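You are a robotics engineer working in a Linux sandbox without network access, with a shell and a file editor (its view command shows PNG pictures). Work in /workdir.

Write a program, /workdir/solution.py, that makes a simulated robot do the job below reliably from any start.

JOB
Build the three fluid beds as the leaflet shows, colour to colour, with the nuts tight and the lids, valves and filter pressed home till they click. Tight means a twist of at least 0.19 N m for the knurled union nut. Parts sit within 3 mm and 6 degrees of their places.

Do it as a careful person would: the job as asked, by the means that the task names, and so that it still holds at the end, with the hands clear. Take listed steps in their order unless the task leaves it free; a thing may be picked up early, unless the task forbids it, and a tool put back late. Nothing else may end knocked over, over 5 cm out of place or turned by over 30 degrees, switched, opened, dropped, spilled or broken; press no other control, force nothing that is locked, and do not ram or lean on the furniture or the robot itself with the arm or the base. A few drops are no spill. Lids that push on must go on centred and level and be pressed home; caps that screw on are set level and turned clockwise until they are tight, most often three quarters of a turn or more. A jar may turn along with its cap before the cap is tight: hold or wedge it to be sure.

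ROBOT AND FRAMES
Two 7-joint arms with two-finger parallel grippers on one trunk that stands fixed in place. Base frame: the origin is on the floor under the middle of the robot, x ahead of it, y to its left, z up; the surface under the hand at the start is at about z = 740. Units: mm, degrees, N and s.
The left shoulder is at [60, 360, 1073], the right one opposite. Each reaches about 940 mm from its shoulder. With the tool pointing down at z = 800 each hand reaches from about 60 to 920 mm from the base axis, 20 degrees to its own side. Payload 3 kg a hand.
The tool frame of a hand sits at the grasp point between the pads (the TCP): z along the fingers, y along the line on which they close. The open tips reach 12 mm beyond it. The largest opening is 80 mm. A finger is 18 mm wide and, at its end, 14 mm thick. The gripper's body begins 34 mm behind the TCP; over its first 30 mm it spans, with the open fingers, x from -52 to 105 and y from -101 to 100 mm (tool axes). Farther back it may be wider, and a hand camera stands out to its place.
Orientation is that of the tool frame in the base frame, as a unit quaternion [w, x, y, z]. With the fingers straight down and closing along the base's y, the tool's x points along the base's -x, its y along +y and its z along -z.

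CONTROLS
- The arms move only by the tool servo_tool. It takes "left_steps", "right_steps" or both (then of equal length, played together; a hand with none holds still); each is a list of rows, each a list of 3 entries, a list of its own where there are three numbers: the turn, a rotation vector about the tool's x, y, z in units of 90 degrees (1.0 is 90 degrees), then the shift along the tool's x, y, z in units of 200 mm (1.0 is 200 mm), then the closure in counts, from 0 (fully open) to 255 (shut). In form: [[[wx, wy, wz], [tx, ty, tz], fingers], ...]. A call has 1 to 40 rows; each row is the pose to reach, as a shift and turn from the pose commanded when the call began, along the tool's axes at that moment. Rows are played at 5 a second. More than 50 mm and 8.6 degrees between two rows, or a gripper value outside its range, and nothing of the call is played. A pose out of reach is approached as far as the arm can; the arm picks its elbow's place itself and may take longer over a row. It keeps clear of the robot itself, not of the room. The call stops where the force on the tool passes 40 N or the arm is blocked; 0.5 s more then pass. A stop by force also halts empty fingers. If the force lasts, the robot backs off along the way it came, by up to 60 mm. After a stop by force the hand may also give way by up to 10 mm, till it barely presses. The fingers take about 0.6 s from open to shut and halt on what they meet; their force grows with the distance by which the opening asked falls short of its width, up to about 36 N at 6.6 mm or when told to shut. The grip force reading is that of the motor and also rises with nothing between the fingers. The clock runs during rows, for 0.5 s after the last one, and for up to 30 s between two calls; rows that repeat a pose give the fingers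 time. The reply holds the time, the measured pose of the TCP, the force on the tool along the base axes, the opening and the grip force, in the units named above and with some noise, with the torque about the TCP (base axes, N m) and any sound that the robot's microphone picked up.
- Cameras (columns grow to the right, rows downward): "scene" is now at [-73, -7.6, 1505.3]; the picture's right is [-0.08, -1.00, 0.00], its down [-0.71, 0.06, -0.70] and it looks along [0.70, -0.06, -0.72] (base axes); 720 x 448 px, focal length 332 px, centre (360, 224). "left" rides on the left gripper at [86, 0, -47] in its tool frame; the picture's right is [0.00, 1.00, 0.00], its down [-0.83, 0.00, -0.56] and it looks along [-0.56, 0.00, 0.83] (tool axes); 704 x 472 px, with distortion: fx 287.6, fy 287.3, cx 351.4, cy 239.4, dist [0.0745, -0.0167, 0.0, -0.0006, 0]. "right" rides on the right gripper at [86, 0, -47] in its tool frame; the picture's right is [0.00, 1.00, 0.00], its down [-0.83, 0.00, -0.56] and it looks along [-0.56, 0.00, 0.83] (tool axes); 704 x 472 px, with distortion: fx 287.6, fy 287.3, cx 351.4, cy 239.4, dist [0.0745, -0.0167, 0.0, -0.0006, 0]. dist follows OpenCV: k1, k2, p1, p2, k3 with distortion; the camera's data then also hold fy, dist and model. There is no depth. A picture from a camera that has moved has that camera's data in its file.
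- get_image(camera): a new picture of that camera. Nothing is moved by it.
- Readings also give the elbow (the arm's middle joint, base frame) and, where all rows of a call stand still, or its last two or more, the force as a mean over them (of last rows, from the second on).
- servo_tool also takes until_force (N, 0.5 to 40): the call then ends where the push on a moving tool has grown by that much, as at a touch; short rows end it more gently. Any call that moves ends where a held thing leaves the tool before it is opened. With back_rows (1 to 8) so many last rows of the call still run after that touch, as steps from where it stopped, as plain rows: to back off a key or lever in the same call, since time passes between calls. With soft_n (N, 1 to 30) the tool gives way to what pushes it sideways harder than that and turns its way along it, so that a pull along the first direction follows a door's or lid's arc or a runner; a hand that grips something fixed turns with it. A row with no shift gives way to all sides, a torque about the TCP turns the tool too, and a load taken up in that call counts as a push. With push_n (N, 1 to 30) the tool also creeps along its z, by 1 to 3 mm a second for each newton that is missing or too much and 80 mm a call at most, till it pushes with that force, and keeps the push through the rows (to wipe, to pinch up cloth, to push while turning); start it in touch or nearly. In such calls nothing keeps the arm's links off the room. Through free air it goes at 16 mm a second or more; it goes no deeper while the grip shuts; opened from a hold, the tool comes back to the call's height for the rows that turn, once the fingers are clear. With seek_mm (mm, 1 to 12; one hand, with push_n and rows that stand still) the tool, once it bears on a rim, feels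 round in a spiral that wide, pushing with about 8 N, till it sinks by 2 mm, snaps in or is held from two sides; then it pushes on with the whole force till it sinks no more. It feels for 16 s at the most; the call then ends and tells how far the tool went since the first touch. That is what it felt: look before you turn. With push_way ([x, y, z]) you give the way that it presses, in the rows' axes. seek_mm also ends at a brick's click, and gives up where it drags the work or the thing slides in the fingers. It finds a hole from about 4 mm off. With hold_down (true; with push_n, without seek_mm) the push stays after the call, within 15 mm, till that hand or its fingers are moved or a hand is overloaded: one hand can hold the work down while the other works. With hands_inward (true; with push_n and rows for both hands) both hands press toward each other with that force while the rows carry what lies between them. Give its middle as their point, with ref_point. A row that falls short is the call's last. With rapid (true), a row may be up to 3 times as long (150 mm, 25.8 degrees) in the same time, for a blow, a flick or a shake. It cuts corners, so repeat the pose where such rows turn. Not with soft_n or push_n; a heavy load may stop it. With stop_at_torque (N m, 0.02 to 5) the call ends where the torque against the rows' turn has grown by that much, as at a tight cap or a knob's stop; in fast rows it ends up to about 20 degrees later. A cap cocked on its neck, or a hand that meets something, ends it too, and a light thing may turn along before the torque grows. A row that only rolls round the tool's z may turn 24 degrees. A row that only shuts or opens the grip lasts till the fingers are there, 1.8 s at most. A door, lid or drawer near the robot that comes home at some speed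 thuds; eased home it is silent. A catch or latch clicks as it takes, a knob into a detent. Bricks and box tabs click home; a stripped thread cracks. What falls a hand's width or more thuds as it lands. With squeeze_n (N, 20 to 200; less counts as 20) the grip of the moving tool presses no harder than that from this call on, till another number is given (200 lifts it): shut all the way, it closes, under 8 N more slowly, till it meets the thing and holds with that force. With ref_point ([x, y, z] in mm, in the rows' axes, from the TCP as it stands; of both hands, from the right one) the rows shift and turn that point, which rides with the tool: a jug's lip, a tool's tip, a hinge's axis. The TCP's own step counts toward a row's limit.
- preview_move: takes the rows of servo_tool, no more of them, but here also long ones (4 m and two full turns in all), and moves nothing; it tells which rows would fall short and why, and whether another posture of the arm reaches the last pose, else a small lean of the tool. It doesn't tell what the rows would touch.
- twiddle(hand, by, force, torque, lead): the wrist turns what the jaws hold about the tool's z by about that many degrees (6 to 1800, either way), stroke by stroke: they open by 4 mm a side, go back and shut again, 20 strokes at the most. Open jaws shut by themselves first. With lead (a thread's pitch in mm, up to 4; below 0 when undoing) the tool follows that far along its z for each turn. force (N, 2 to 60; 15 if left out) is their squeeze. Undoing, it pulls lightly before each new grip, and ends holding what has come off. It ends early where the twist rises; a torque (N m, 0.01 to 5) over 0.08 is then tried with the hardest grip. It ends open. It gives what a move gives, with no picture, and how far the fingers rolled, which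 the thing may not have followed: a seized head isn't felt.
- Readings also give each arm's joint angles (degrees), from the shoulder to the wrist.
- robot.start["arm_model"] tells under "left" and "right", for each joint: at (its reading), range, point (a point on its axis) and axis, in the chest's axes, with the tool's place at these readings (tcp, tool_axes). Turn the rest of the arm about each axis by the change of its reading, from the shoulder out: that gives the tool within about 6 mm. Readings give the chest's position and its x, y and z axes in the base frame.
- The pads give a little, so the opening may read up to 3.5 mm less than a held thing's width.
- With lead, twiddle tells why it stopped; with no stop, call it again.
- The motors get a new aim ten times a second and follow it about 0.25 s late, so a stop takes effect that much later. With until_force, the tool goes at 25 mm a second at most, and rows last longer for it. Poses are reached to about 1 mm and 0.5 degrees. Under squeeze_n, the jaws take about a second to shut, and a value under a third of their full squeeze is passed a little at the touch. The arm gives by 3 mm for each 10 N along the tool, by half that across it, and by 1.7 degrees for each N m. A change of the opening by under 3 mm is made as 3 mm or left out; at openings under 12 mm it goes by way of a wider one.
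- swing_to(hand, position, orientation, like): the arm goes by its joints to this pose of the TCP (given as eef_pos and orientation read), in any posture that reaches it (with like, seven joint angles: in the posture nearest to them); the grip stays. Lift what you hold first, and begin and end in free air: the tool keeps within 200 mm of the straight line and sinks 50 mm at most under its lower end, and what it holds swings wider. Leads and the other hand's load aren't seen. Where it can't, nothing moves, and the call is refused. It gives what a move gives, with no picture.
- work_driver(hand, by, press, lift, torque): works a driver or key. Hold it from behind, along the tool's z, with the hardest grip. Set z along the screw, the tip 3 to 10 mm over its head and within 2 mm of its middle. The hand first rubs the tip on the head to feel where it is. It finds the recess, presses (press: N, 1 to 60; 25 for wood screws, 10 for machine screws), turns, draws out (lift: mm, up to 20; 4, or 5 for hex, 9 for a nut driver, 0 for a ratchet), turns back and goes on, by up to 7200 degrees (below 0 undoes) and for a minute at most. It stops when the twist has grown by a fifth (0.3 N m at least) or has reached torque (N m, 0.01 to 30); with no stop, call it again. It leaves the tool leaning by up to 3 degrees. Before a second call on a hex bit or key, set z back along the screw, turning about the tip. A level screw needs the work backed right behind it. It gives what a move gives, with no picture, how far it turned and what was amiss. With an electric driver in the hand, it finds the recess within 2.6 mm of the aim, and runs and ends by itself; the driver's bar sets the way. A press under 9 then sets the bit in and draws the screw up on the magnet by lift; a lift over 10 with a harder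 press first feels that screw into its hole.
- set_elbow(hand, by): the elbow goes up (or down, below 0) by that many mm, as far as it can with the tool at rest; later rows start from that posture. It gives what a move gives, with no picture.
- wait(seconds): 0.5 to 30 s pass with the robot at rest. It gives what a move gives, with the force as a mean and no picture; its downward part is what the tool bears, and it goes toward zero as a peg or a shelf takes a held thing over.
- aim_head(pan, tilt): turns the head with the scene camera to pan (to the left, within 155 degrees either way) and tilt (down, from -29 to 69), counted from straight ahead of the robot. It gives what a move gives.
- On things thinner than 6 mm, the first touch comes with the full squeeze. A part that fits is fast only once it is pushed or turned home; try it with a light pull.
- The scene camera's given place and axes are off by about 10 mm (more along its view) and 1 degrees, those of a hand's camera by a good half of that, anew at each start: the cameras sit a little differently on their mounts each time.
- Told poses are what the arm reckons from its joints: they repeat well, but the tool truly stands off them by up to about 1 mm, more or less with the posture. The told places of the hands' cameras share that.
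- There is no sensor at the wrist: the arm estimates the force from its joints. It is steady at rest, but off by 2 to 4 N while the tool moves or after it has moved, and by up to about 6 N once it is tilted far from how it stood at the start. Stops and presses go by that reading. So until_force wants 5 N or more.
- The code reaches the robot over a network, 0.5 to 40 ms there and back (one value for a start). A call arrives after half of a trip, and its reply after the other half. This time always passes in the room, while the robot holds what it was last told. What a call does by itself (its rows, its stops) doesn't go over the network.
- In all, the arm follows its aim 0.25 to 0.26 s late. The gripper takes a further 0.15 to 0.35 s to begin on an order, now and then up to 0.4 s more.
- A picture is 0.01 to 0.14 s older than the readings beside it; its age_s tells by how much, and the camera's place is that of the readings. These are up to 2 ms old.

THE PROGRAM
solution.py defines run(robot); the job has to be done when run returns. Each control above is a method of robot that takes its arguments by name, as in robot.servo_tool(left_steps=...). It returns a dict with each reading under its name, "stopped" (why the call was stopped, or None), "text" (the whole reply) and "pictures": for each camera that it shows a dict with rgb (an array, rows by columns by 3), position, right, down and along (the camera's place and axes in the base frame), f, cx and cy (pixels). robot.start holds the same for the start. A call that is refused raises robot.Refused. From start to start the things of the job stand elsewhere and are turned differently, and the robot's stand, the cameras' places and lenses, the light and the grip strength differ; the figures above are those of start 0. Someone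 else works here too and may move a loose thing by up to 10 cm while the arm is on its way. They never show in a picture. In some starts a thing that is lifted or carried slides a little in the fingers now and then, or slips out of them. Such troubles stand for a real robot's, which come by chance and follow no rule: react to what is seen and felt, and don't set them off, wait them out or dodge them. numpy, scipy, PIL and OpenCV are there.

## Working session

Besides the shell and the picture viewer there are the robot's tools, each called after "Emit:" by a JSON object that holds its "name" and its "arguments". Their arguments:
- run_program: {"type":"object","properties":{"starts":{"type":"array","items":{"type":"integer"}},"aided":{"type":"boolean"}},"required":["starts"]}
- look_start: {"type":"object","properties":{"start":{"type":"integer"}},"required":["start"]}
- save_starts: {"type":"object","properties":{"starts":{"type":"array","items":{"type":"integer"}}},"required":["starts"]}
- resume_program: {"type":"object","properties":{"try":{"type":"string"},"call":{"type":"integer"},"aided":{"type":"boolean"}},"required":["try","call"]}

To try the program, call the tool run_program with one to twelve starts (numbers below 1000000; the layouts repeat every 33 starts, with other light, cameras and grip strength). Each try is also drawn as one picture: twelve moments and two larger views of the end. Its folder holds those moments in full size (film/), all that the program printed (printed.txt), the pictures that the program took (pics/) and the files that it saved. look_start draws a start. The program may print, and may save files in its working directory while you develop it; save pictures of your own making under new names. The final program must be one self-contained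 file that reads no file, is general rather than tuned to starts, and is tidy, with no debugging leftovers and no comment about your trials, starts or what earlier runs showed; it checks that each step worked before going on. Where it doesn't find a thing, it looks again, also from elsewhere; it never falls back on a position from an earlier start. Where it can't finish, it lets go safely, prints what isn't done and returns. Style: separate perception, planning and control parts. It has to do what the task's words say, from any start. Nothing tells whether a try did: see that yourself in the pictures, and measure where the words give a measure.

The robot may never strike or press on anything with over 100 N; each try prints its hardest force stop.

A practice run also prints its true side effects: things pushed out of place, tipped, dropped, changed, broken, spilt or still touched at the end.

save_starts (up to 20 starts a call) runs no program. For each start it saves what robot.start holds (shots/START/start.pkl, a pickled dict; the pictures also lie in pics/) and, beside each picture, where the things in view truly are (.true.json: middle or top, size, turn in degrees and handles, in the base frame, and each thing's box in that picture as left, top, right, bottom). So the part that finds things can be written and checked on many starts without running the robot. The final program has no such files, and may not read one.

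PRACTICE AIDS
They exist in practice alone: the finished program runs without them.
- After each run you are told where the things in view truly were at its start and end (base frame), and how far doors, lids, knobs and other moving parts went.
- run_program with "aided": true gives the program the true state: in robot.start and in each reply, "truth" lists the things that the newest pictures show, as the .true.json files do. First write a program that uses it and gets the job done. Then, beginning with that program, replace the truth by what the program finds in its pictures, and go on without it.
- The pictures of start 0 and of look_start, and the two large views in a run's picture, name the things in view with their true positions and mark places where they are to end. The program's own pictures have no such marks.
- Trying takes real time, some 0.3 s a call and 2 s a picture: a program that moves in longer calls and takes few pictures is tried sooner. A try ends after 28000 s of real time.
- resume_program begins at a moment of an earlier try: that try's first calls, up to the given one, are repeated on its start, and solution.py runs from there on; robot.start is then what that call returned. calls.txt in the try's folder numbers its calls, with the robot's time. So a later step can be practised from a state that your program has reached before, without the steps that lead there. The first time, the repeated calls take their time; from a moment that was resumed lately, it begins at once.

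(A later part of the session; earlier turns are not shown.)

```bash
cd /workdir/dev; cat src/h_arm.py src/i_job.py
```

```text
# ======================================================================================
# Control
# ======================================================================================

class Arm:
    """One arm with its jaws and camera."""

    def __init__(self, robot, side):
        self.robot, self.side = robot, side
        self.reach = Reach(robot.start, side)
        self.mount = np.zeros(6)
        self.clicked = False
        self._take(robot.start)
        self._aim_at_reading()
        self.opening = self.width

    @property
    def pose(self):
        return self.position, self.rotation

    @property
    def holding(self):
        return self.opening == 0 and self.width > 3

    def _take(self, reply):
        w, x, y, z = reply[self.side + "_orientation"]
        self.position = np.array(reply[self.side + "_eef_pos"], float)
        self.rotation = Rotation.from_quat([x, y, z, w]).as_matrix()
        self.force = np.array(reply[self.side + "_contact_force"], float)
        self.moment = np.array(reply[self.side + "_moment"], float)
        self.joints = np.array(reply[self.side + "_joint angles"], float)
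        self.width = float(reply[self.side + "_width"])
        self.clicked |= bool(re.search(r"heard:.*(snap|click)", reply["text"]))

    def _aim_at_reading(self):
        self.aim, self.aim_rotation = self.position.copy(), self.rotation.copy()

    def _play(self, rows, **options):
        """Plays rows of (position, rotation, opening) in one call; gives why it stopped, or None."""
        steps = [[(Rotation.from_matrix(self.aim_rotation.T @ rotation).as_rotvec() / (np.pi / 2)).tolist(),
                  (self.aim_rotation.T @ (position - self.aim) / 200).tolist(),
                  int(np.clip(round(255 * (1 - opening / 80)), 0, 255))] for position, rotation, opening in rows]
        try:
            reply = self.robot.servo_tool(**{self.side + "_steps": steps}, **options)
        except self.robot.Refused as refusal:
            raise Trouble(f"a move was refused: {refusal}") from refusal
        self._take(reply)
        self.aim, self.aim_rotation, self.opening = rows[-1]
        stopped = reply["stopped"] or ("out of reach" if "out of reach" in reply["text"] else None)
        if stopped or np.linalg.norm(self.position - self.aim) > 3 + 0.6 * np.linalg.norm(self.force):
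            self._aim_at_reading()
        return stopped

    def follow(self, waypoints, pace=35.0, rest=0, **options):
        """Goes straight from waypoint to waypoint, `pace` mm a row; gives why it stopped, or None."""
        poses = self.reach.through([(self.aim, self.aim_rotation), *waypoints], pace, 8.0)
        rows = [(*pose, self.opening) for pose in poses + poses[-1:] * rest]
        while rows:
            count = 1
            while count < min(40, len(rows)) and np.trace(self.aim_rotation.T @ rows[count][1]) > -0.9:
                count += 1
            stopped = self._play(rows[:count], **options)
            if stopped:
                return stopped
            rows = rows[count:]
        return None

    def travel(self, waypoints, **options):
        """A move that is expected to meet nothing."""
        stopped = self.follow(waypoints, **options)
        if stopped:
            raise Trouble(f"the {self.side} arm was stopped: {stopped}")

    def shift(self, by, **options):
        self.travel([(self.aim + by, self.aim_rotation)], **options)

    def settle(self, position, rotation, tolerance=(0.35, 0.35, 1.5)):
        """Goes to a pose and corrects what the arm's friction leaves over."""
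        for gain in (1.0, 0.6, 0.6):
            error = position - self.position
            twist = Rotation.from_matrix(rotation @ self.rotation.T).as_rotvec()
            if np.all(np.abs(error) < tolerance) and np.degrees(np.linalg.norm(twist)) < 0.7:
                return
            self.travel([(self.aim + gain * error, Rotation.from_rotvec(gain * twist).as_matrix() @ self.aim_rotation)],
                        pace=12.0, rest=2)

    def lower(self, z, pace=3.0, force=7.0):
        """Goes straight down to z or to a touch; tells how far above z it ended."""
        goal = self.aim + (z - self.position[2]) * UP
        self.follow([(goal, self.aim_rotation)], pace=pace, rest=1, until_force=force)
        return self.position[2] - z

    def lift(self, by):
        """Goes straight up with what is held; tells whether it came along freely."""
        return not self.follow([(self.aim + by * UP, self.aim_rotation)], pace=10.0, until_force=20)

    def press(self, force, lowest):
        """Bears straight down harder and harder, till the force (less after a click) or a height is reached."""
        start = self.position
        for _ in range(16):
            missing = force * (0.7 if self.clicked else 1) - self.force[2]
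            step = at_height(0.8 * (start - self.position), -np.clip(missing / 4, 1.5, 4))
            if missing < 0 or self.position[2] < lowest or self.follow([(self.aim + step, self.aim_rotation)], 2.0, 1):
                break
        self.relax()

    def relax(self):
        """Takes the push off without moving the tool much."""
        self.follow([(at_height(self.aim, max(self.aim[2], self.position[2])), self.aim_rotation)], pace=5.0)

    def jaws(self, opening, then=()):
        """Sets the opening, and then goes through any poses that are given."""
        if abs(opening - self.opening) > 0.5 or then:
            here = self.aim, self.aim_rotation
            self._play([(*pose, min(opening, 80.0)) for pose in [here] + (list(then) or [here])])

    def shut(self, squeeze=200):
        self._play([(self.aim, self.aim_rotation, 0.0)] * 2, squeeze_n=squeeze)

    def twist(self, arc, axis_point, limit):
        """Turns what is gripped clockwise along an arc, up to a torque; gives the torque about the upright axis."""
        def torque():
            return (self.moment + np.cross(self.position - axis_point, self.force) / 1000)[2]

        before, width = torque(), self.width
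        stopped = self._play([(*pose, self.opening) for pose in arc], stop_at_torque=limit)
        if stopped and not re.search("torque|left the tool", stopped):
            raise Trouble(f"the {self.side} arm was stopped: {stopped}")
        return limit if stopped or self.width < width - 6 else min(torque() - before, limit)

    def take_posture(self, position, rotation):
        """Goes by the joints to a nearby pose in free air, and has the elbow well placed there."""
        x, y, z, w = Rotation.from_matrix(rotation).as_quat().tolist()
        self._rearrange(self.robot.swing_to, position=position.tolist(), orientation=[w, x, y, z],
                        like=self.reach.posture(position, rotation)[0].tolist())

    def raise_elbow(self):
        self._rearrange(self.robot.set_elbow, by=200.0)

    def _rearrange(self, control, **arguments):
        """A move by the joints; where it is refused, the arm stays as it is."""
        with suppress(self.robot.Refused):
            reply = control(hand=self.side, **arguments)
            self._take(reply)
            self._aim_at_reading()
            if reply["stopped"]:
                raise Trouble(f"the {self.side} arm was stopped: {reply['stopped']}")

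    def look(self):
        picture = self.robot.get_image(camera=self.side)["pictures"][self.side]
        return View(picture, self.mount, (*self.pose, self.width))
# ======================================================================================
# The job
# ======================================================================================

# Views of the manifold for a camera's calibration: yaw, lean, distance.
CALIBRATION_VIEWS = [(0, -20, 260), (35, -15, 200), (0, 15, 210), (-45, -15, 190), (-95, 0, 230), (-135, 0, 230)]
# Where each camera looks to cover its half of the table, in the manifold's frame.
SURVEY_SPOTS = {"left": [(-170, 60), (30, 60), (170, 60), (170, 310), (10, 310), (-170, 310)],
                "right": [(-170, -160), (30, -160), (170, -160), (170, -400), (10, -400), (-170, -400)]}
# Views of one place from three sides: yaw, lean.
ROUND_VIEWS = [(0, -20), (-70, 12), (35, 12)]
SNAP_KINDS, SNAP_FORCE = ("lid", "valve", "filter"), 32.0
# The opening at which the fingertips bear on a part's top.
TAMP_OPENING = {"disc": 10, "ring": 10, "tube": 22, "nut": 45, "lid": 10, "valve": 0, "filter": 0}
# The torque that ends a stroke on a nut, and over how many strokes its noisy reading is averaged.
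TORQUE_LIMIT, TIGHT_STROKES = 0.5, 8
ATTEMPTS, TOUCHES = 12, 24


def is_tight(running, seated):
    """Whether the torque of the strokes on a nut that is down stands clearly above that of its free run."""
    idle = np.clip(np.median(running or [0]), 0.1, 0.3)
    return len(seated) >= TIGHT_STROKES and np.mean(seated[-TIGHT_STROKES:]) > idle + 0.55 * (TORQUE_LIMIT - idle)


class Job:
    def __init__(self, robot):
        self.robot = robot
        self.arms = {side: Arm(robot, side) for side in ("left", "right")}
        self.arm = None
        self.held = None
        self.bench = self.planner = None
        self.tight = []

    # ---------------------------------------------------------------- getting about

    @staticmethod
    def draw_back(arm):
        """Takes a hand up and away from the work, and puts its elbow back in place."""
        high = at_height(arm.aim, max(arm.aim[2], CLEAR_HEIGHT))
        free = np.clip(high, [460, -380, 0], [600, 380, READY_HEIGHT])
        arm.follow([(high, arm.aim_rotation)], pace=25.0)
        arm.follow([(free, arm.aim_rotation)])
        arm.take_posture(free, TOOL_DOWN)

    def park(self, arm):
        self.draw_back(arm)
        home = np.array([400.0, 390.0 * arm.reach.sign, PARKED_HEIGHT])
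        arm.take_posture(home, TOOL_DOWN)
        if np.linalg.norm(arm.position - home) > 20:
            arm.follow([(home, TOOL_DOWN)])

    def use(self, side):
        if self.arm and self.arm.side != side:
            self.park(self.arm)
        self.arm = self.arms[side]
        if self.arm.position[2] > READY_HEIGHT + 100 or self.arm.reach.has_drifted(self.arm.joints):
            self.draw_back(self.arm)
        return self.arm

    def go(self, position, rotation):
        """Takes the hand to a pose, if need be by way of a better posture."""
        arm = self.arm
        try:
            for remedy in (arm.raise_elbow, partial(self.draw_back, arm), None):
                waypoints = self.planner.route(arm.side, arm.joints, arm.pose, (position, rotation), arm.width, self.held)
                if waypoints:
                    return arm.travel(waypoints, pace=40.0, rest=1)
                if remedy:
                    remedy()
            raise Trouble(f"there is no free way for the {arm.side} hand")
        except Trouble as trouble:
            self.check_hold()
            if "left the tool" not in str(trouble):
                self.planner.shun(arm.side, position, rotation)
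                self.draw_back(arm)
            raise

    def look_down(self, side, target, distance=190.0, yaw=0.0, lean=-20.0):
        self.use(side)
        self.go(*self.planner.overlook(side, target, distance, yaw, lean))
        return self.arm.look()

    # ---------------------------------------------------------------- finding things

    def survey(self):
        for arm in self.arms.values():
            self.park(arm)
        rough = self.find_manifold()
        frames, views = {}, []
        for side in ("right", "left"):
            frames[side], close_views = self.calibrate_hand(self.use(side), rough)
            views += close_views
            for x, y in SURVEY_SPOTS[side]:
                views.append(self.look_from_high(frames[side].to_base([x, y, -PLATE_HEIGHT]), 300, 0, -20))
        seats = plan_seats(collar_colours(close_views, frames["left"]))
        self.bench = Bench(frames, seats, views)
        self.planner = Planner(self.bench, {side: arm.reach for side, arm in self.arms.items()})
        self.find_missing()

    def find_manifold(self):
        for pan, tilt in ((0, 47), (-20, 42), (20, 52)):
            self.robot.aim_head(pan=pan, tilt=tilt)
            frame = spot_manifold(View(self.robot.get_image(camera="scene")["pictures"]["scene"]))
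            if frame:
                return frame
        raise Trouble("the manifold is not to be seen")

    def look_from_high(self, target, distance, yaw, lean):
        poses = [view_pose(target, distance, yaw, lean + more) for more in range(0, 55, 5)]
        self.arm.follow([next((pose for pose in poses if self.arm.reach.allows(*pose, 8)), poses[-1])], rest=2)
        return self.arm.look()

    def calibrate_hand(self, arm, frame):
        views, holes = [], []
        for spin in (0, -15, 15):
            for yaw, lean, distance in CALIBRATION_VIEWS:
                view = self.look_from_high(frame.to_base([-35, -20, 0]), distance,
                                           frame.yaw + arm.reach.sign * (yaw + spin), lean)
                pixels = find_holes(view, frame, *((30, 2) if views else (60, 8)))
                if pixels is not None:
                    frame = frame if views else frame_from_holes(view, pixels, frame.origin[2])
                    views, holes = views + [view], holes + [pixels]
            if len(views) >= 4:
                fitted, mount, quality = calibrate(views, holes, frame)
                if quality > 0.65:
                    arm.mount = mount
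                    return fitted, views
                views, holes = [], []
        raise Trouble(f"the {arm.side} camera can't make out the manifold")

    def find_missing(self):
        """Looks for parts that aren't accounted for: where they were lost, then all over the table."""
        bench = self.bench
        for part in bench.lost[::-1]:
            self.find_in_seats(part)
            if part.name in bench.missing() and (views := self.look_round(part.centre)):
                bench.search(views, self.arm.side, propped=True)
        for (shift, yaw), side in product(((-40, -50), (20, -140)), sorted(self.arms, key=self.arm.side.__ne__)):
            self.comb(side, [bench.frames[side].to_base([x + shift, y, 0]) for x, y in SURVEY_SPOTS[side]], yaw)
        bench.lost.clear()
        if bench.missing():
            raise Trouble("can't find: " + ", ".join(f"{colour} {kind}".strip() for kind, colour in bench.missing()))

    def glance(self, side, place, yaw, lean):
        """A list with one view of a place on the table, which is empty if the hand doesn't get there."""
        with suppress(Trouble):
            self.use(side).jaws(80)
            return [self.look_down(side, at_height(place, TABLE_Z), 260, yaw * self.arm.reach.sign, lean)]
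        return []

    def look_round(self, place):
        """Views of a place from several sides, by the hand in use unless it lies far over on the other's side."""
        side = self.arm.side if abs(place[1]) < 200 else "left" if place[1] > 0 else "right"
        return [view for yaw, lean in ROUND_VIEWS for view in self.glance(side, place, yaw, lean)]
< truncated lines 307-351 >
... arm.settle(at_height(grasp.position, arm.position[2]), grasp.rotation, (0.7, 0.7, 2))
        if arm.lower(grasp.position[2], pace=5.0) > 2.5:
            arm.shift(30 * UP)
            self.planner.shun(arm.side, grasp.position, grasp.rotation)
            raise Trouble(f"the fingers met something beside the {part}")
        arm.relax()
        arm.settle(at_height(grasp.position, max(arm.position[2] - 0.5, grasp.position[2])), grasp.rotation, 0.5)
        arm.shut(200 if part.kind in SNAP_KINDS else 24)
        held, width = centred(part.held_by(*arm.pose)), arm.width
        if width < max(grasp.width / 2, 3) or not arm.lift(30):
            self.bench.lose(part)
            self.let_go(part.top, grasp.opening)
            raise Trouble(f"the fingers missed the {part}")
        self.bench.loose.remove(part)
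        self.held, arm.clicked = held, False
        if abs(width - grasp.width + 1) > 4.5:
            raise Trouble(f"the {part} is not held as planned")

    def check_hold(self):
        """Notes the place at which a part has left the fingers, if it has."""
        if self.held:
            self.arm.follow([(self.arm.aim, self.arm.aim_rotation)], rest=4)
            if not self.arm.holding:
                self.bench.lose(self.held.carried(*self.arm.pose))
                self.held = None

    def look_at_held(self):
        """Brings the held part's pose in the fingers up to date; gives the view."""
        self.arm.shift(0 * UP, rest=1)
        if not self.arm.holding:
            raise Trouble(f"the {self.held} is not in the fingers")
        view = self.arm.look()
        self.held, slid = find_held(view, self.held, self.arm.pose)
        if slid:
            raise Trouble(f"the {self.held} has slid in the fingers")
        return view

    def put_down(self, elevation):
        arm = self.arm
        spot, yaw = self.planner.resting_place(self.held, elevation, arm.side)
        position, rotation = resting_pose(self.held, spot, yaw, elevation)
        self.go(position + 22 * UP, rotation)
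        arm.lower(position[2] + 0.3)
        arm.relax()
        self.bench.loose.append(self.held.carried(*arm.pose).resting_on(spot[2]))
        self.let_go(self.bench.loose[-1].top)

    def let_go(self, top, opening=0.0):
        arm = self.arm
        arm.jaws(opening or arm.width + 10)
        self.held = None
        arm.shift(max(top + 22 - arm.position[2], 15) * UP, pace=12.0)

    def is_free(self, part):
        return not self.planner.is_burdened(part) and self.planner.moving_grasp(part, self.arms)

    def move(self, part):
        self.take(part, partial(self.planner.moving_grasp, part))
        self.put_down(resting_elevation(part))

    def set_aside(self, part):
        """Moves a part to where it is easy to take, or else a part that is in its way."""
        tangle = []
        while part and part not in tangle:
            if not self.is_free(part) and (views := self.look_round(part.centre)):
                self.bench.measure(part, views, self.arm.side)
            if self.is_free(part):
                return self.move(part)
            tangle.append(part)
            part = self.planner.blocker(part)
        return self.untangle(tangle)

    def untangle(self, parts):
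        """Draws one of these parts out from under the others, or else pushes one along."""
        for part in parts:
            if self.planner.moving_grasp(part, self.arms):
                return self.move(part)
        for part in parts[::-1]:
            if shove := self.planner.shove(part):
                return self.push(part, *shove)
        raise Trouble(f"no hand can get at the {parts[0]}")

    def push(self, part, side, position, rotation, way):
        arm = self.use(side)
        arm.jaws(FORK_OPENING)
        self.go(position + 30 * UP, rotation)
        arm.settle(position + 30 * UP, rotation, (0.7, 0.7, 2))
        if arm.lower(position[2]) < 2.5:
            arm.follow([(arm.aim + way, rotation)], pace=5.0, until_force=12)
        else:
            self.planner.shun(side, position, rotation)
        part.centre = part.centre + at_height(arm.position - position, 0)
        self.bench.lose(part)
        arm.shift(40 * UP - 2 * unit(way), pace=12.0)
        raise Trouble(f"the {part} had to be pushed along")

    def fetch(self, seat):
        """Gets a part for this seat into a hand, held so that it can be fitted."""
        for _ in range(6):
            part = self.planner.next_for(seat)
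            if (part.name == seat.name and not self.planner.is_burdened(part)
                    and self.planner.fitting_grasp(part, seat, self.arms)):
                return self.take(part, partial(self.planner.fitting_grasp, part, seat))
            self.set_aside(part)
        raise Trouble(f"the {seat} can't be got hold of in the right way")

    # ---------------------------------------------------------------- fitting

    def line_up(self, seat):
        """Holds the part over its seat and measures both; gives the tool's last pose and how far in the part is then."""
        arm, bench = self.arm, self.bench
        frame, mouth = bench.frames[arm.side], at_height(seat.centre, HEIGHTS[seat.kind][1])
        yaw = self.planner.fitting_yaw(self.held, seat, arm.side)
        if yaw is not None:
            self.go(*holding_pose(self.held, frame.to_base(mouth) + 16 * UP, yaw))
            view = self.look_at_held()
            frame = refit_frame(view, frame, bench.fitted, [self.held.carried(*arm.pose)], frame.to_base(seat.centre))
        if yaw is None or lean_for(self.held, 90)[1] > 2 or self.planner.fitting_yaw(self.held, seat, arm.side) is None:
            raise Trouble(f"the {seat} sits badly in the fingers")
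        position, rotation = fitting_pose(self.held, seat, frame, yaw)
        return position, rotation, holding_pose(self.held, frame.to_base(mouth), yaw)[0][2] - position[2]

    def insert(self, seat):
        """Lowers the held part into its seat; where it meets the rim instead, it is lifted and tried close by."""
        arm = self.arm
        position, rotation, depth = self.line_up(seat)
        above, misses = position + (depth + 3) * UP, []
        entered = position[2] + (depth - 1.3 if seat.kind in STATIONS else min(depth / 2, 6))
        arm.clicked = False
        while arm.position[2] > position[2] + min(depth / 2, 6) and not arm.clicked:
            if len(misses) == TOUCHES:
                raise Trouble(f"the {seat} doesn't go into its seat")
            if misses:
                above[2] = max(above[2], arm.position[2] + 2)
                arm.shift((above[2] - arm.aim[2]) * UP, pace=8.0)
            arm.settle(above + likeliest_offset(misses, tool_yaw(rotation)), rotation)
            arm.lower(position[2] - (0 if seat.kind in RELEASE_HEIGHT else 3), pace=4.0 if depth > 20 else 2.0)
            misses.append(arm.position - position)
            if seat.kind in SNAP_KINDS and arm.position[2] < entered:
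                arm.press(SNAP_FORCE, position[2] - 4)
                entered = arm.position[2] - 1.3
        arm.relax()
        self.let_go(max(self.held.carried(*arm.pose).top, above[2] - 15))

    def fit(self, seat):
        if seat in self.bench.open_seats():
            self.fetch(seat)
            self.insert(seat)
            self.check(seat)

    def inspect(self, body):
        """Looks at a fitted part, if need be from several sides; gives it as seen and how far too high it stands."""
        bench, side = self.bench, self.arm.side
        frame, others = bench.frames[side], [other for other in bench.fitted if other is not body]
        for yaw in (-25, 25, 0):
            view = self.look_down(side, frame.to_base(body.centre), 150, yaw * self.arm.reach.sign,
                                  0 if body.kind in ("disc", "ring") else 18)
            manifold = Manifold(refit_frame(view, frame, bench.fitted, [], frame.to_base(body.centre)), others)
            seen = find_seated(view, body, manifold)
            if seen:
                return seen, manifold.frame.from_base(seen.centre)[2] - body.centre[2]
        bench.unfit(body)
        raise Trouble(f"the {body} is not in its seat")

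    def check(self, seat):
        """Counts a seat as filled if its part sits right and, if it is a push fit, has been pressed home."""
        body = replace(seat, centre=seat.centre + NUT_TRAVEL * UP * (seat.kind == "nut"))
        self.bench.fitted.append(body)
        home = self.bench.frames[self.arm.side].origin[2] + body.top
        for _ in range(3):
            seen, rise = self.inspect(body)
            if abs(rise) < 2.8 and seen.tilt < 6 and (self.arm.clicked or body.kind not in SNAP_KINDS):
                return
            if body.kind == "tube" and seen.tilt > 6:
                break
            rise = self.tamp(seen, home)
            if abs(rise) < 2:
                return
            if rise < 0:
                break
        self.bench.unfit(body)
        if rise > 0:
            self.bench.loose.append(seen)
        raise Trouble(f"the {body} doesn't go home")

    def tamp(self, part, home):
        """Presses on a part with the fingertips; tells how far above the height `home` they then feel its top."""
        arm, opening = self.arm, TAMP_OPENING[part.kind]
        position, rotation = self.planner.tamping_pose(part, opening, arm.side)
        arm.jaws(opening)
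        self.go(position + 15 * UP, rotation)
        arm.settle(position + 15 * UP, rotation)
        arm.clicked, end = False, position[2] + home - part.top
        arm.lower(end - 4, pace=1.5)
        arm.press(SNAP_FORCE if part.kind in SNAP_KINDS else 7, end - 3)
        felt = arm.position[2] - end
        arm.shift(35 * UP, pace=12.0)
        arm.jaws(60)
        return felt

    def tighten(self, nut):
        """Runs a nut down by counted strokes, goes on till it is felt to be tight, and looks whether it is down."""
        for _ in range(6):
            plan = self.planner.nut_strokes(nut)
            if plan.first - plan.last > 8:
                break
            self.set_aside(self.planner.nut_blocker(nut))
        self.use(plan.side)
        running, seated, home = [], [], HEIGHTS["nut"][0]
        last_rise = nut.centre[2] - home
        while not is_tight(running, seated) and len(seated) < 50 and len(running) < 200:
            self.work_nut(nut, plan, running, seated)
        nut.centre = at_height(nut.centre, home)
        rise = self.inspect(nut)[1]
        if not is_tight(running, seated) or (rise > 0.6 and not last_rise - 0.5 < rise < 2.5):
            nut.centre = nut.centre + max(rise, 0) * UP
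            raise Trouble("a nut is not yet down and tight")
        self.tight.append(nut)

    def work_nut(self, nut, plan, running, seated):
        """One spell of strokes, which ends before the nearly straight wrist has wound itself up."""
        arm, yaw = self.arm, plan.middle
        position, rotation = plan.pose(yaw)
        high = at_height(position, CLEAR_HEIGHT)
        arm.jaws(68)
        if np.linalg.norm(high - arm.position) > 10:
            self.go(high, tool_rotation(yaw, 25))
            arm.take_posture(high, rotation)
        arm.travel([(position + 60 * UP, rotation)], pace=25.0)
        try:
            if arm.lower(position[2], pace=5.0) > 3:
                raise Trouble("the hand met something beside a nut")
            drift, roll = np.zeros(3), arm.joints[4]
            for _ in range(40):
                slack = nut.centre[2] - HEIGHTS["nut"][0]
                stroke = plan.next(0 if TORQUE_LIMIT in running[-2:] else 360 * slack / NUT_PITCH)
                first, last = stroke.first, stroke.last
                arm.jaws(66, then=stroke.arc(yaw, first, drift))
                error = stroke.pose(first)[0] - arm.position
                if np.linalg.norm(error) > 2:
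                    arm.shift(0.7 * error)
                drift += error if np.linalg.norm(error) > 2 else 0.3 * error
                arm.shut(stroke.squeeze)
                arc = stroke.arc(first, last, drift, sink=0.5 + NUT_PITCH * (first - last) / 360)
                (running if slack > 0.01 else seated).append(arm.twist(arc, plan.axis_point, TORQUE_LIMIT))
                yaw = first + wrap(tool_yaw(arm.rotation) - first)
                nut.centre = nut.centre - min(NUT_PITCH * (first - yaw) / 360, slack) * UP
                if is_tight(running, seated) or abs(arm.joints[4] - roll) > 28:
                    break
        finally:
            arm.jaws(68, then=plan.arc(yaw, plan.middle))
            arm.follow([(high, rotation)], pace=20.0)
        arm.take_posture(high, rotation)

    def make_room(self):
        for _ in self.bench.seats:
            part = self.planner.hemmed_in()
            if part:
                self.set_aside(part)

    # ---------------------------------------------------------------- the whole

    def empty_hand(self):
        self.check_hold()
        if self.held:
            elevation = resting_elevation(self.held.carried(*self.arm.pose))
            self.use(self.arm.side)
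            self.put_down(elevation)

    def persist(self, step, *arguments):
        """Does a step; after a mishap it empties the hand, finds what was lost and tries again."""
        for remaining in range(ATTEMPTS - 1, -1, -1):
            try:
                self.empty_hand()
                self.find_missing()
                return step(*arguments)
            except Trouble as trouble:
                if not remaining:
                    raise
                print(f"Trying again: {trouble}.")

    def build(self):
        self.survey()
        for kind in HEIGHTS:
            self.build_step(kind)

    def build_step(self, kind):
        if kind == "tube":
            self.persist(self.make_room)
        for seat in self.bench.open_seats():
            if seat.kind == kind:
                self.persist(self.fit, seat)
        for nut in self.slack_nuts():
            self.persist(self.tighten, nut)

    def slack_nuts(self):
        return [body for body in self.bench.fitted if body.kind == "nut" and body not in self.tight]

    def left_to_do(self):
        if self.bench is None:
            return "everything"
        counts = Counter([f"fit {seat}" for seat in self.bench.open_seats()] + ["tighten nut"] * len(self.slack_nuts()))
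        return ", ".join(f"{step} ({count})" for step, count in counts.items())

    def withdraw(self):
        """Puts down whatever is held and takes the hand away."""
        if self.arm:
            with suppress(Trouble):
                self.empty_hand()
            with suppress(Trouble):
                self.park(self.arm)


def run(robot):
    job = Job(robot)
    try:
        job.build()
        print("The three fluid beds are built.")
    except Trouble as trouble:
        print(f"Stopped: {trouble}. Not done: {job.left_to_do()}.")
    job.withdraw()
```

```bash
cd /workdir/dev; cat t_plan.py load.py build.sh; cat src/zz_debug.py; cat t_route.py
```

```text
from load import *
S=source()
start=pickle.load(open('../shots/0/start.pkl','rb')); RE={s:S.Reach(start,s) for s in('left','right')}
def lean(R): return round(np.degrees(np.arcsin(-R[2,0])))
def route(P,s,a,*k): return P.route(s,RE[s].posture(*a)[0],a,*k)
def reach(P,part,g):
    o=P.overlook(g.side,part.centre,190,S.tool_yaw(g.rotation),-20)
    route(P,g.side,(np.array([460,380*RE[g.side].sign,1060.]),S.TOOL_DOWN),o,80,None)
    route(P,g.side,o,(S.at_height(g.position,max(part.top+32,g.position[2]+45)),g.rotation),80,None)
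def aside(P,B,part,log,depth=0):
    g=P.moving_grasp(part,RE)
    if g is None:
        b=P.blocker(part)
        if b is None or depth>2: raise S.Trouble(f'cannot take {part} {part.centre}')
        log.append('blk'); aside(P,B,b,log,depth+1); return
    reach(P,part,g)
    B.loose.remove(part); e=S.resting_elevation(part); spot,yaw=P.resting_place(g.held,e,g.side); p,R=S.resting_pose(g.held,spot,yaw,e)
    route(P,g.side,(g.position+[0,0,30],g.rotation),(p+[0,0,22],R),g.width,g.held)
    q=g.held.carried(p,R).resting_on(spot[2]); B.loose.append(q); log.append(f'[{part.kind} {part.centre[0]:.0f},{part.centre[1]:.0f} {g.side[0]} l{lean(g.rotation)} w{g.width:.0f}]')
def plan_all(B,log):
    P=S.Planner(B,RE)
    for seat in B.open_seats():
        if seat.kind=='tube' and not any(f.kind=='tube' for f in B.fitted):
            while (h:=P.hemmed_in()): log.append('hem'); aside(P,B,h,log)
        if seat.kind=='lid' and not any(f.kind=='lid' for f in B.fitted):
            for nut in [f for f in B.fitted if f.kind=='nut']:
                while (st:=P.nut_strokes(nut,B.loose)).first-st.last<8: log.append('nb'); aside(P,B,P.nut_blocker(nut),log)
                log.append(f'N{st.side[0]}{st.lean}:{st.first-st.last:.0f}')
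        for k in range(6):
            part=max([p for p in B.loose if (p.kind,p.colour)==(seat.kind,seat.colour)],key=lambda p:p.centre[1])
            g=P.fitting_grasp(part,seat,RE)
            if g: break
            aside(P,B,part,log)
        reach(P,part,g); B.loose.remove(part); y=P.fitting_yaw(g.held,seat,g.side)
        r=route(P,g.side,(g.position+[0,0,30],g.rotation),S.holding_pose(g.held,B.frames[g.side].to_base(S.at_height(seat.centre,S.HEIGHTS[seat.kind][1]+15)),y),g.width,g.held)
        B.fitted.append(seat); log.append(f'{seat.kind[0]}{g.side[0]}'+str(len(r))+(f'(y{g.position[1]:.0f})' if RE[g.side].sign*g.position[1]<-150 else ''))
if __name__=='__main__':
  for run in sys.argv[1:]:
    B=first_bench(S,run); log=[]; t0=time.time()
    try: plan_all(B,log)
    except S.Trouble as e: log.append('!!! '+str(e))
    print(run,round(time.time()-t0),' '.join(log))
import pickle, glob, sys, time, numpy as np, cv2
np.set_printoptions(precision=2,suppress=True,linewidth=170)
def source(skip=('zz',)):
    g={'__name__':'sol'}
    import types; m=types.ModuleType('sol'); sys.modules['sol']=m
    for f in open('/workdir/dev/order.txt').read().split():
        exec(compile(open(f'/workdir/dev/src/{f}.py').read(),f'/workdir/dev/src/{f}.py','exec'),m.__dict__)
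    return m
def rec(n):
    return pickle.load(open(glob.glob(f'/workdir/runs/01[2-4]_start{n}/rec.pkl')[0],'rb'))
def views(S,R):
    cal={r['side']:r for r in R if r['tag']=='calib'}
    V=[S.View(r['pic'],cal[r['side']]['mount'],r['tool']) for r in R if r['tag'] in('cal','survey')]
    fr=S.Frame((cal['left']['frame'][0]+cal['right']['frame'][0])/2,(cal['left']['frame'][1]+cal['right']['frame'][1])/2)
    T={}
    for r in R:
        for t in r.get('truth') or []: T[(t['name'],tuple(np.round(np.array(t['centre'])/4)))]=t
    return V,fr,list(T.values())
def crop(S,v,bodies,at=None,half=45,out=300,screens=()):
    at=bodies[0].centre if at is None else at
    c=v.project(at); r=half*288/np.linalg.norm(at-v.place)*1.1; k=out/2/r
    A=np.array([[k,0,out/2-k*c[0]],[0,k,out/2-k*c[1]]]); im=cv2.warpAffine(v.rgb,A,(out,out),flags=cv2.INTER_CUBIC)
    for b in bodies:
        P=b.outline(v.place,3)[0]; P=P[S.unhidden(v,P,list(screens))] if screens else P
        for p in v.project(P)@A[:,:2].T+A[:,2]: cv2.circle(im,(int(round(p[0])),int(round(p[1]))),0,(0,255,255),-1)
    return im[::-1,::-1]
def sheet(ims,cols):
    ims=list(ims)+[ims[0]*0]*(-len(ims)%cols)
    cv2.imwrite('/tmp/m.png',np.vstack([np.hstack(ims[i:i+cols]) for i in range(0,len(ims),cols)])[...,::-1])
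def rich(S,x,memo=None):
    memo={} if memo is None else memo
    if isinstance(x,dict) and '__c' in x:
        if id(x) not in memo: o=memo[id(x)]=object.__new__(getattr(S,x['__c'])); o.__dict__.update({k:rich(S,v,memo) for k,v in x.items() if k!='__c'})
        return memo[id(x)]
    if isinstance(x,dict): return {k:rich(S,v,memo) for k,v in x.items()}
    if isinstance(x,list): return [rich(S,v,memo) for v in x]
    return x
def shots(S,pat,*tags):
    for f in sorted(glob.glob(f'/workdir/runs/{pat}/v*.pkl')):
        r=rich(S,pickle.load(open(f,'rb')))
        if tags and r['tag'] not in tags: continue
        r['pic']['rgb']=cv2.imdecode(r['pic']['rgb'],1); r['view']=S.View(r['pic'],r['mount'],r['tool']); r['file']=f[14:]
        yield r
NAME={'disc':'porous disc','ring':'sealing ring','tube':'powder tube','nut':'knurled union nut','lid':'dust lid','valve':'needle valve','filter':'air filter'}
def true_of(r,b):
    c=[t for t in r['truth'] if t['name']==NAME[b.kind]]
    return min(c,key=lambda t:np.linalg.norm(b.centre-t['centre'])) if c else None
def first_bench(S,run):
    """Bench from a run's first recorded pictures after the survey (or rebuilt from its survey)."""
    fs=sorted(glob.glob(f'/workdir/runs/{run}/ck*.pkl'),key=lambda f:int(f.split('ck')[-1][:-4]))
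    B=rich(S,pickle.load(open(fs[0],'rb')))['bench']; r=next(shots(S,run,'take'))
    B.loose,B.fitted,B.lost=r["loose"],[],[]; B.clutter.carve([]); B.wall=B.clutter.wall(B.manifold().frame); return B
def last_bench(S,run,upto=99999):
    fs=sorted(glob.glob(f'/workdir/runs/{run}/ck*.pkl'),key=lambda f:int(f.split('ck')[-1][:-4])); fs=[f for f in fs if int(f.split('ck')[-1][:-4])<=upto]
    B=rich(S,pickle.load(open(fs[-1],'rb')))['bench']; f=[f for f in sorted(glob.glob(f'/workdir/runs/{run}/v*.pkl')) if int(f[-8:-4])<=upto][-1]; r=rich(S,pickle.load(open(f,'rb')))
    B.loose,B.fitted,B.lost=r['loose'],r['fitted'],[]; B.clutter.carve([])
    start=pickle.load(open('/workdir/shots/0/start.pkl','rb')); RE={s:S.Reach(start,s) for s in('left','right')}
    return B,S.Planner(B,RE),RE
def survey_of(S,run):
    R=list(shots(S,run,'survey')); st=rich(S,pickle.load(open(sorted(glob.glob(f'/workdir/runs/{run}/ck*.pkl'))[0],'rb')))
    for r in R: r['view'].remount(st['arms'][r['side']]['mount'])
    T={(t['name'],tuple(np.round(np.array(t['centre'])/6))):t for r in R for t in r['truth'] if t['name'] in NAME.values()}
    return [r['view'] for r in R],st['bench'],list(T.values())
#!/bin/bash
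# build.sh -> final solution.py ; build.sh dbg [RESUME=abs.pkl] [UNTIL=kind] [CAP=minutes] [MAXT=troubles] [PEEK=strokes] [EXTRA=file] -> with logging
cd /workdir/dev
python - "$@" <<'PY'
import sys
a=sys.argv[1:]
s='\n\n\n'.join(open(f'src/{f}.py').read().strip('\n') for f in open('order.txt').read().split())+'\n'
if a:
    o=dict(RESUME=None,UNTIL=None,CAP=50,MAXT=8,PEEK=0,EXTRA=None)
    for x in a[1:]:
        k,v=x.split('='); assert k in o; o[k]=int(v) if v.isdigit() else v
    s+='\n'+''.join(f'_{k}={v!r}\n' for k,v in o.items())+open('src/zz_debug.py').read()
    if o['EXTRA']: s+=open(o['EXTRA']).read()
compile(s,'solution.py','exec'); open('/workdir/solution.py','w').write(s); print(s.count('\n'),'lines')
PY


# ---- dev only: logging, records, checkpoints
import pickle as _pk, time as _tm, traceback as _tb, copy as _cp
np.set_printoptions(precision=1, suppress=True, linewidth=200)
_NAME={'disc':'porous disc','ring':'sealing ring','tube':'powder tube','nut':'knurled union nut','lid':'dust lid','valve':'needle valve','filter':'air filter'}
class _D: n=0; log=None; truth=[]; recs=[]; depth=0; job=None; clock=0; tag=''; t0=_tm.time(); troubles=0; subject=None; strokes=0
def _L(*a): print(f'{_D.n:4d} {_D.clock:6.0f}',' '*_D.depth,*a,file=_D.log,flush=True)
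class _Rob:
    def __init__(s,r): s.r=r; s.start=r.start; s.Refused=r.Refused
    def __getattr__(s,name):
        def f(**kw):
            _D.n+=1
            if _tm.time()-_D.t0>_CAP*60: raise SystemError('time cap')
            try: out=getattr(s.r,name)(**kw)
            except s.r.Refused as e: _L('REFUSED',name,e); raise
            _D.clock=out.get('clock',_D.clock)
            if name=='get_image': _D.truth=out.get('truth') or []; _D.pic=out['pictures'][kw['camera']]
            else:
                sd='left' if 'left_steps' in kw else 'right' if 'right_steps' in kw else kw.get('hand')
                if sd:
                    ex=[l for l in out['text'].split('\n') if 'heard' in l or 'reach' in l]
                    _L('  .',name[:5],sd[0],len(kw.get(sd+'_steps',[])),*[k[:7] for k in kw if k in('until_force','stop_at_torque')],np.array(out[sd+'_eef_pos']),'F',np.array(out[sd+'_contact_force']),'Mz',out[sd+'_moment'][2],'w',out[sd+'_width'],'q',np.array(out[sd+'_joint angles']).round().astype(int),'STOP '+out['stopped'] if out['stopped'] else '',*[e[-150:] for e in ex])
            return out
        return f
def _true(b):
    c=[t for t in _D.truth if t['name']==_NAME[b.kind]]
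    if not c: return ''
    t=min(c,key=lambda t:np.linalg.norm(b.centre-t['centre'])); return f"true {t['centre']} tilt {t.get('tilt')} err {b.centre-t['centre']}"
def _show(x): return f'{x} {x.centre} t{x.tilt:.0f} h{heading(x.axis):.0f}' if isinstance(x,Body) else str(x) if isinstance(x,(str,np.ndarray,float,int)) else ''
def _wrap(cls,name,after=None):
    f=getattr(cls,name)
    def g(self,*a,**k):
        _L(name,*map(_show,a)); _D.depth+=1; old=_D.tag
        _D.tag=name
        if name in('inspect','take'): _D.subject=a[0]
        try:
            r=f(self,*a,**k)
            if after: after(self,r,*a)
            return r
        except Trouble as e:
            if not getattr(e,'seen',0):
                _L('TROUBLE',e); e.seen=1; _D.troubles+=1
                if _D.troubles>_MAXT: raise SystemError('too many troubles')
            raise
        finally: _D.depth-=1; _D.tag=old
    setattr(cls,name,g)
def _state(j): return dict(n=_D.n,bench=j.bench,tight=j.tight,side=j.arm.side,arms={s:{k:v for k,v in a.__dict__.items() if k!='robot'} for s,a in j.arms.items()})
def _ckpt(j,*a):
    f=j.bench.clutter.field; j.bench.clutter.field=None
    _pk.dump(_plain(_state(j)),open(f'ck{_D.n}.pkl','wb')); j.bench.clutter.field=f; _L('CKPT',len(j.bench.fitted),len(j.tight))
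def _plain(x,memo=None):
    memo={} if memo is None else memo
    if isinstance(x,(Body,Frame,Block,Bench,Clutter,Map,Reach)):
        if id(x) not in memo: memo[id(x)]={'__c':type(x).__name__,**{k:_plain(v,memo) for k,v in x.__dict__.items()}}
        return memo[id(x)]
    if isinstance(x,dict): return {k:_plain(v,memo) for k,v in x.items()}
    if isinstance(x,list): return [_plain(v,memo) for v in x]
    return x
def _rich(x,memo=None):
    memo={} if memo is None else memo
    if isinstance(x,dict) and '__c' in x:
        if id(x) not in memo: o=memo[id(x)]=object.__new__(globals()[x['__c']]); o.__dict__.update({k:_rich(v,memo) for k,v in x.items() if k!='__c'})
        return memo[id(x)]
    if isinstance(x,dict): return {k:_rich(v,memo) for k,v in x.items()}
    if isinstance(x,list): return [_rich(v,memo) for v in x]
    return x
_look=Arm.look
def _look2(self):
    v=_look(self); j=_D.job; b=j.bench
    r=_plain(dict(n=_D.n,tag=_D.tag,side=self.side,pic={**_D.pic,'rgb':cv2.imencode('.png',v.rgb)[1]},mount=self.mount,tool=v.tool,truth=_D.truth,held=j.held,subject=_D.subject,frame=b and b.frames[self.side],fitted=b and b.fitted,loose=b and b.loose))
    _pk.dump(r,open(f'v{_D.n:04d}.pkl','wb')); _L('  look',_D.tag); return v
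Arm.look=_look2
for _n in 'survey find_missing look_round push untangle take put_down set_aside fit insert check tighten tamp'.split():
    if hasattr(Job,_n): _wrap(Job,_n)
_wrap(Job,'persist',_ckpt)
_wrap(Job,'grip',lambda j,r,p,g:_L('held',_show(j.held),g.side,'yaw',round(tool_yaw(g.rotation)),'lean',round(np.degrees(np.arcsin(-g.rotation[2,0]))),'open',round(g.opening)))
_wrap(Job,'line_up',lambda j,r,s:_L('lined aim',j.held.carried(*r[:2]).centre,'nominal',j.bench.frames[j.arm.side].to_base(s.centre),'depth %.1f'%r[2]))
_fh=find_held
def find_held(v,h,pose):
    r,slid=_fh(v,h,pose); _L('inhand',h,h.centre,'->',*((r.centre,'swing %.1f'%angle_between(h.axis,r.axis),'tilt %.1f'%r.carried(*pose).tilt,'SLID'*int(slid),_true(r.carried(*pose))) if r is not h else ('NONE',_true(h.carried(*pose))))); return r,slid
_wrap(Job,'inspect',lambda j,r,b:_L('seen',_show(r[0]),'rise %.1f'%r[1],_true(r[0])))
_tw=Arm.twist
def _tw2(self,arc,ax,lim):
    r=_tw(self,arc,ax,lim); _D.strokes+=1; t=''
    if _PEEK and _D.strokes%_PEEK==0:
        self.robot.get_image(camera=self.side); c=[t for t in _D.truth if t['name']==_NAME['nut'] and flat_distance(t['centre'],ax)<20]
        t=c and (c[0]['centre'],c[0]['yaw'],c[0]['tilt'])
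    _L('twist %.2f'%r,t); return r
Arm.twist=_tw2
_wrap(Bench,'measure',lambda b,r,p,*a:_L('->',_show(p),_true(p)))
_route=Planner.route
def _route2(self,*a):
    t=_tm.process_time(); r=_route(self,*a)
    if r is None:
        b=self.bench; _pk.dump(_plain(dict(args=list(a),loose=b.loose,fitted=b.fitted)),open(f'noway{_D.n}.pkl','wb')); _L('NOWAY %.0f s'%(_tm.process_time()-t))
    return r
Planner.route=_route2
_run=run; _init=Job.__init__
def _init2(self,robot): _D.job=self; _init(self,robot)
Job.__init__=_init2
def run(robot):
    _D.log=open('log.txt','w'); t0=_tm.time(); c0=_tm.process_time(); rob=_Rob(robot)
    try:
        if _RESUME:
            st=_rich(_pk.load(open(_RESUME,'rb'))); _D.n=st['n']
            def init(j,robot):
                _D.job=j; j.robot=robot; j.arms={}
                for s,d in st['arms'].items(): a=j.arms[s]=object.__new__(Arm); a.__dict__.update(d); a.robot=robot; a.joints=getattr(a,'joints',a.reach.posture(*a.pose)[0])
                j.arm=j.arms[st['side']]; j.held=None; j.bench=st['bench']; j.tight=st['tight']; j.bench.lost=getattr(j.bench,'lost',[]); j.bench.clutter.carve([]); j.bench.wall=j.bench.clutter.wall(j.bench.manifold().frame)
                j.planner=Planner(j.bench,{s:a.reach for s,a in j.arms.items()})
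            Job.__init__=init; Job.survey=lambda j:None
        if _UNTIL:
            bs=Job.build_step; ks=list(HEIGHTS)
            def step(j,kind):
                if ks.index(kind)>ks.index(_UNTIL): raise SystemError('until')
                bs(j,kind)
            Job.build_step=step
        _run(rob)
    except Exception: _L(_tb.format_exc()); print(_tb.format_exc()[-500:])
    finally: print('real',round(_tm.time()-t0),'cpu',round(_tm.process_time()-c0))
from load import *
S=source()
def why(P,side,joints,start,goal,opening,held,n=8):
    reach=P.reaches[side]; cloud=np.vstack([S.hand_points(round(opening))]+([held.rim_points()] if held else [])); C={}
    for i,stops in enumerate(P.courses(side,start,goal,held is not None)):
        poses=[pose for leg in zip(stops,stops[1:]) for pose in reach.between(*leg,12 if held else 17,3.9)]
        if not all(reach.allows(*p,-40) for p in poses): r='allows'
        elif not (poses:=P.raised(side,stops[:1]+poses,cloud)): r='raised'
        else:
            w=poses[:-1:2]+[poses[-1],goal]; A,F=reach.track(joints,[start]+w); m=reach.margin(A); d=np.abs(np.diff(A,axis=0)).max()
            r='stops' if m.min()<=min(2,m[0]-1) else 'pace' if d>=S.WRIST_PACE else 'ok'
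            if i<n: print(i,stops[1][0],r,A[m.argmin()].round(),m.argmin(),len(m),'pace %.0f'%d,A[-1].round())
        C[r]=C.get(r,0)+1
    print(C)
if __name__=='__main__':
    B,P,RE=last_bench(S,'028_start1',1222); B.loose=[p for p in B.loose if abs(p.centre[0]-427)>3]
    held=S.Body('valve',np.array([3,0,17.]),S.direction(180,90-143)); seat=[s for s in B.open_seats() if s.kind=='valve'][0]
    q=np.array([-15,38,35,124,16,57,37.]); start=(np.array([439.6,113.9,787.5]),S.tool_rotation(30,-47)); fr=B.frames['left']
    yaw=P.fitting_yaw(held,seat,'left'); goal=S.holding_pose(held,fr.to_base(S.at_height(seat.centre,17.7))+16*S.UP,yaw)
    print(yaw,goal[0],RE['left'].posture(*goal),RE['left'].low,RE['left'].high); why(P,'left',q,start,goal,17,held)
```

```bash
cd /workdir/dev; grep -n "def look_round" src/i_job.py; sed -n '/def look_round/,/def check_hold/p' src/i_job.py
```

```text
152:    def look_round(self, place):
    def look_round(self, place):
        """Views of a place from several sides, by the hand in use unless it lies far over on the other's side."""
        side = self.arm.side if abs(place[1]) < 200 else "left" if place[1] > 0 else "right"
        return [view for yaw, lean in ROUND_VIEWS for view in self.glance(side, place, yaw, lean)]

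    def comb(self, side, places, yaw):
        """Looks at one place after the other for as long as a part is missing."""
        bench, views = self.bench, []
        for place in places:
            if bench.missing():
                views += self.glance(side, place, yaw, -10)
                if len(views) > 1:
                    bench.search(views[-4:], side)
        if views:
            bench.search(views, side, propped=True)

    def find_in_seats(self, part):
        """Takes a lost part as fitted if it has fallen into a seat of its own."""
        bench = self.bench
        for seat in bench.open_seats():
            place = bench.frames[self.arm.side].to_base(seat.centre)
            if seat.name == part.name and seat.name in bench.missing() and flat_distance(place, part.centre) < 70:
                with suppress(Trouble):
                    self.check(seat)

    # ---------------------------------------------------------------- picking and putting down

    def take(self, part, plan):
        """Picks a part up. `plan(sides)` gives the grasp, anew after each closer look."""
        grasp = plan(self.arms)
        arm = self.use(grasp.side)
        arm.jaws(80)
        views = [self.look_down(arm.side, part.centre, 190, tool_yaw(grasp.rotation), 5 if part.kind == "tube" else -20)]
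        self.bench.clutter.carve(views)
        for closer in (True, False):
            self.bench.measure(part, views, arm.side)
            grasp = plan([arm.side], grasp.rotation)
            if grasp is None:
                raise Trouble(f"the {part} can't be taken as planned")
            if closer or not np.allclose(grasp.rotation, arm.rotation, atol=0.1):
                self.go(at_height(grasp.position, max(part.top + 32, grasp.position[2] + 45)), grasp.rotation)
            arm.jaws(grasp.opening)
            if closer:
                views.append(arm.look())
        self.grip(part, grasp)

    def grip(self, part, grasp):
        arm = self.arm
        arm.settle(at_height(grasp.position, arm.position[2]), grasp.rotation, (0.7, 0.7, 2))
        if arm.lower(grasp.position[2], pace=5.0) > 2.5:
            arm.shift(30 * UP)
            self.planner.shun(arm.side, grasp.position, grasp.rotation)
            raise Trouble(f"the fingers met something beside the {part}")
        arm.relax()
        arm.settle(at_height(grasp.position, max(arm.position[2] - 0.5, grasp.position[2])), grasp.rotation, 0.5)
        arm.shut(200 if part.kind in SNAP_KINDS else 24)
        held, width = centred(part.held_by(*arm.pose)), arm.width
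        if width < max(grasp.width / 2, 3) or not arm.lift(30):
            self.bench.lose(part)
            self.let_go(part.top, grasp.opening)
            raise Trouble(f"the fingers missed the {part}")
        self.bench.loose.remove(part)
        self.held, arm.clicked = held, False
        if abs(width - grasp.width + 1) > 4.5:
            raise Trouble(f"the {part} is not held as planned")

    def check_hold(self):
```

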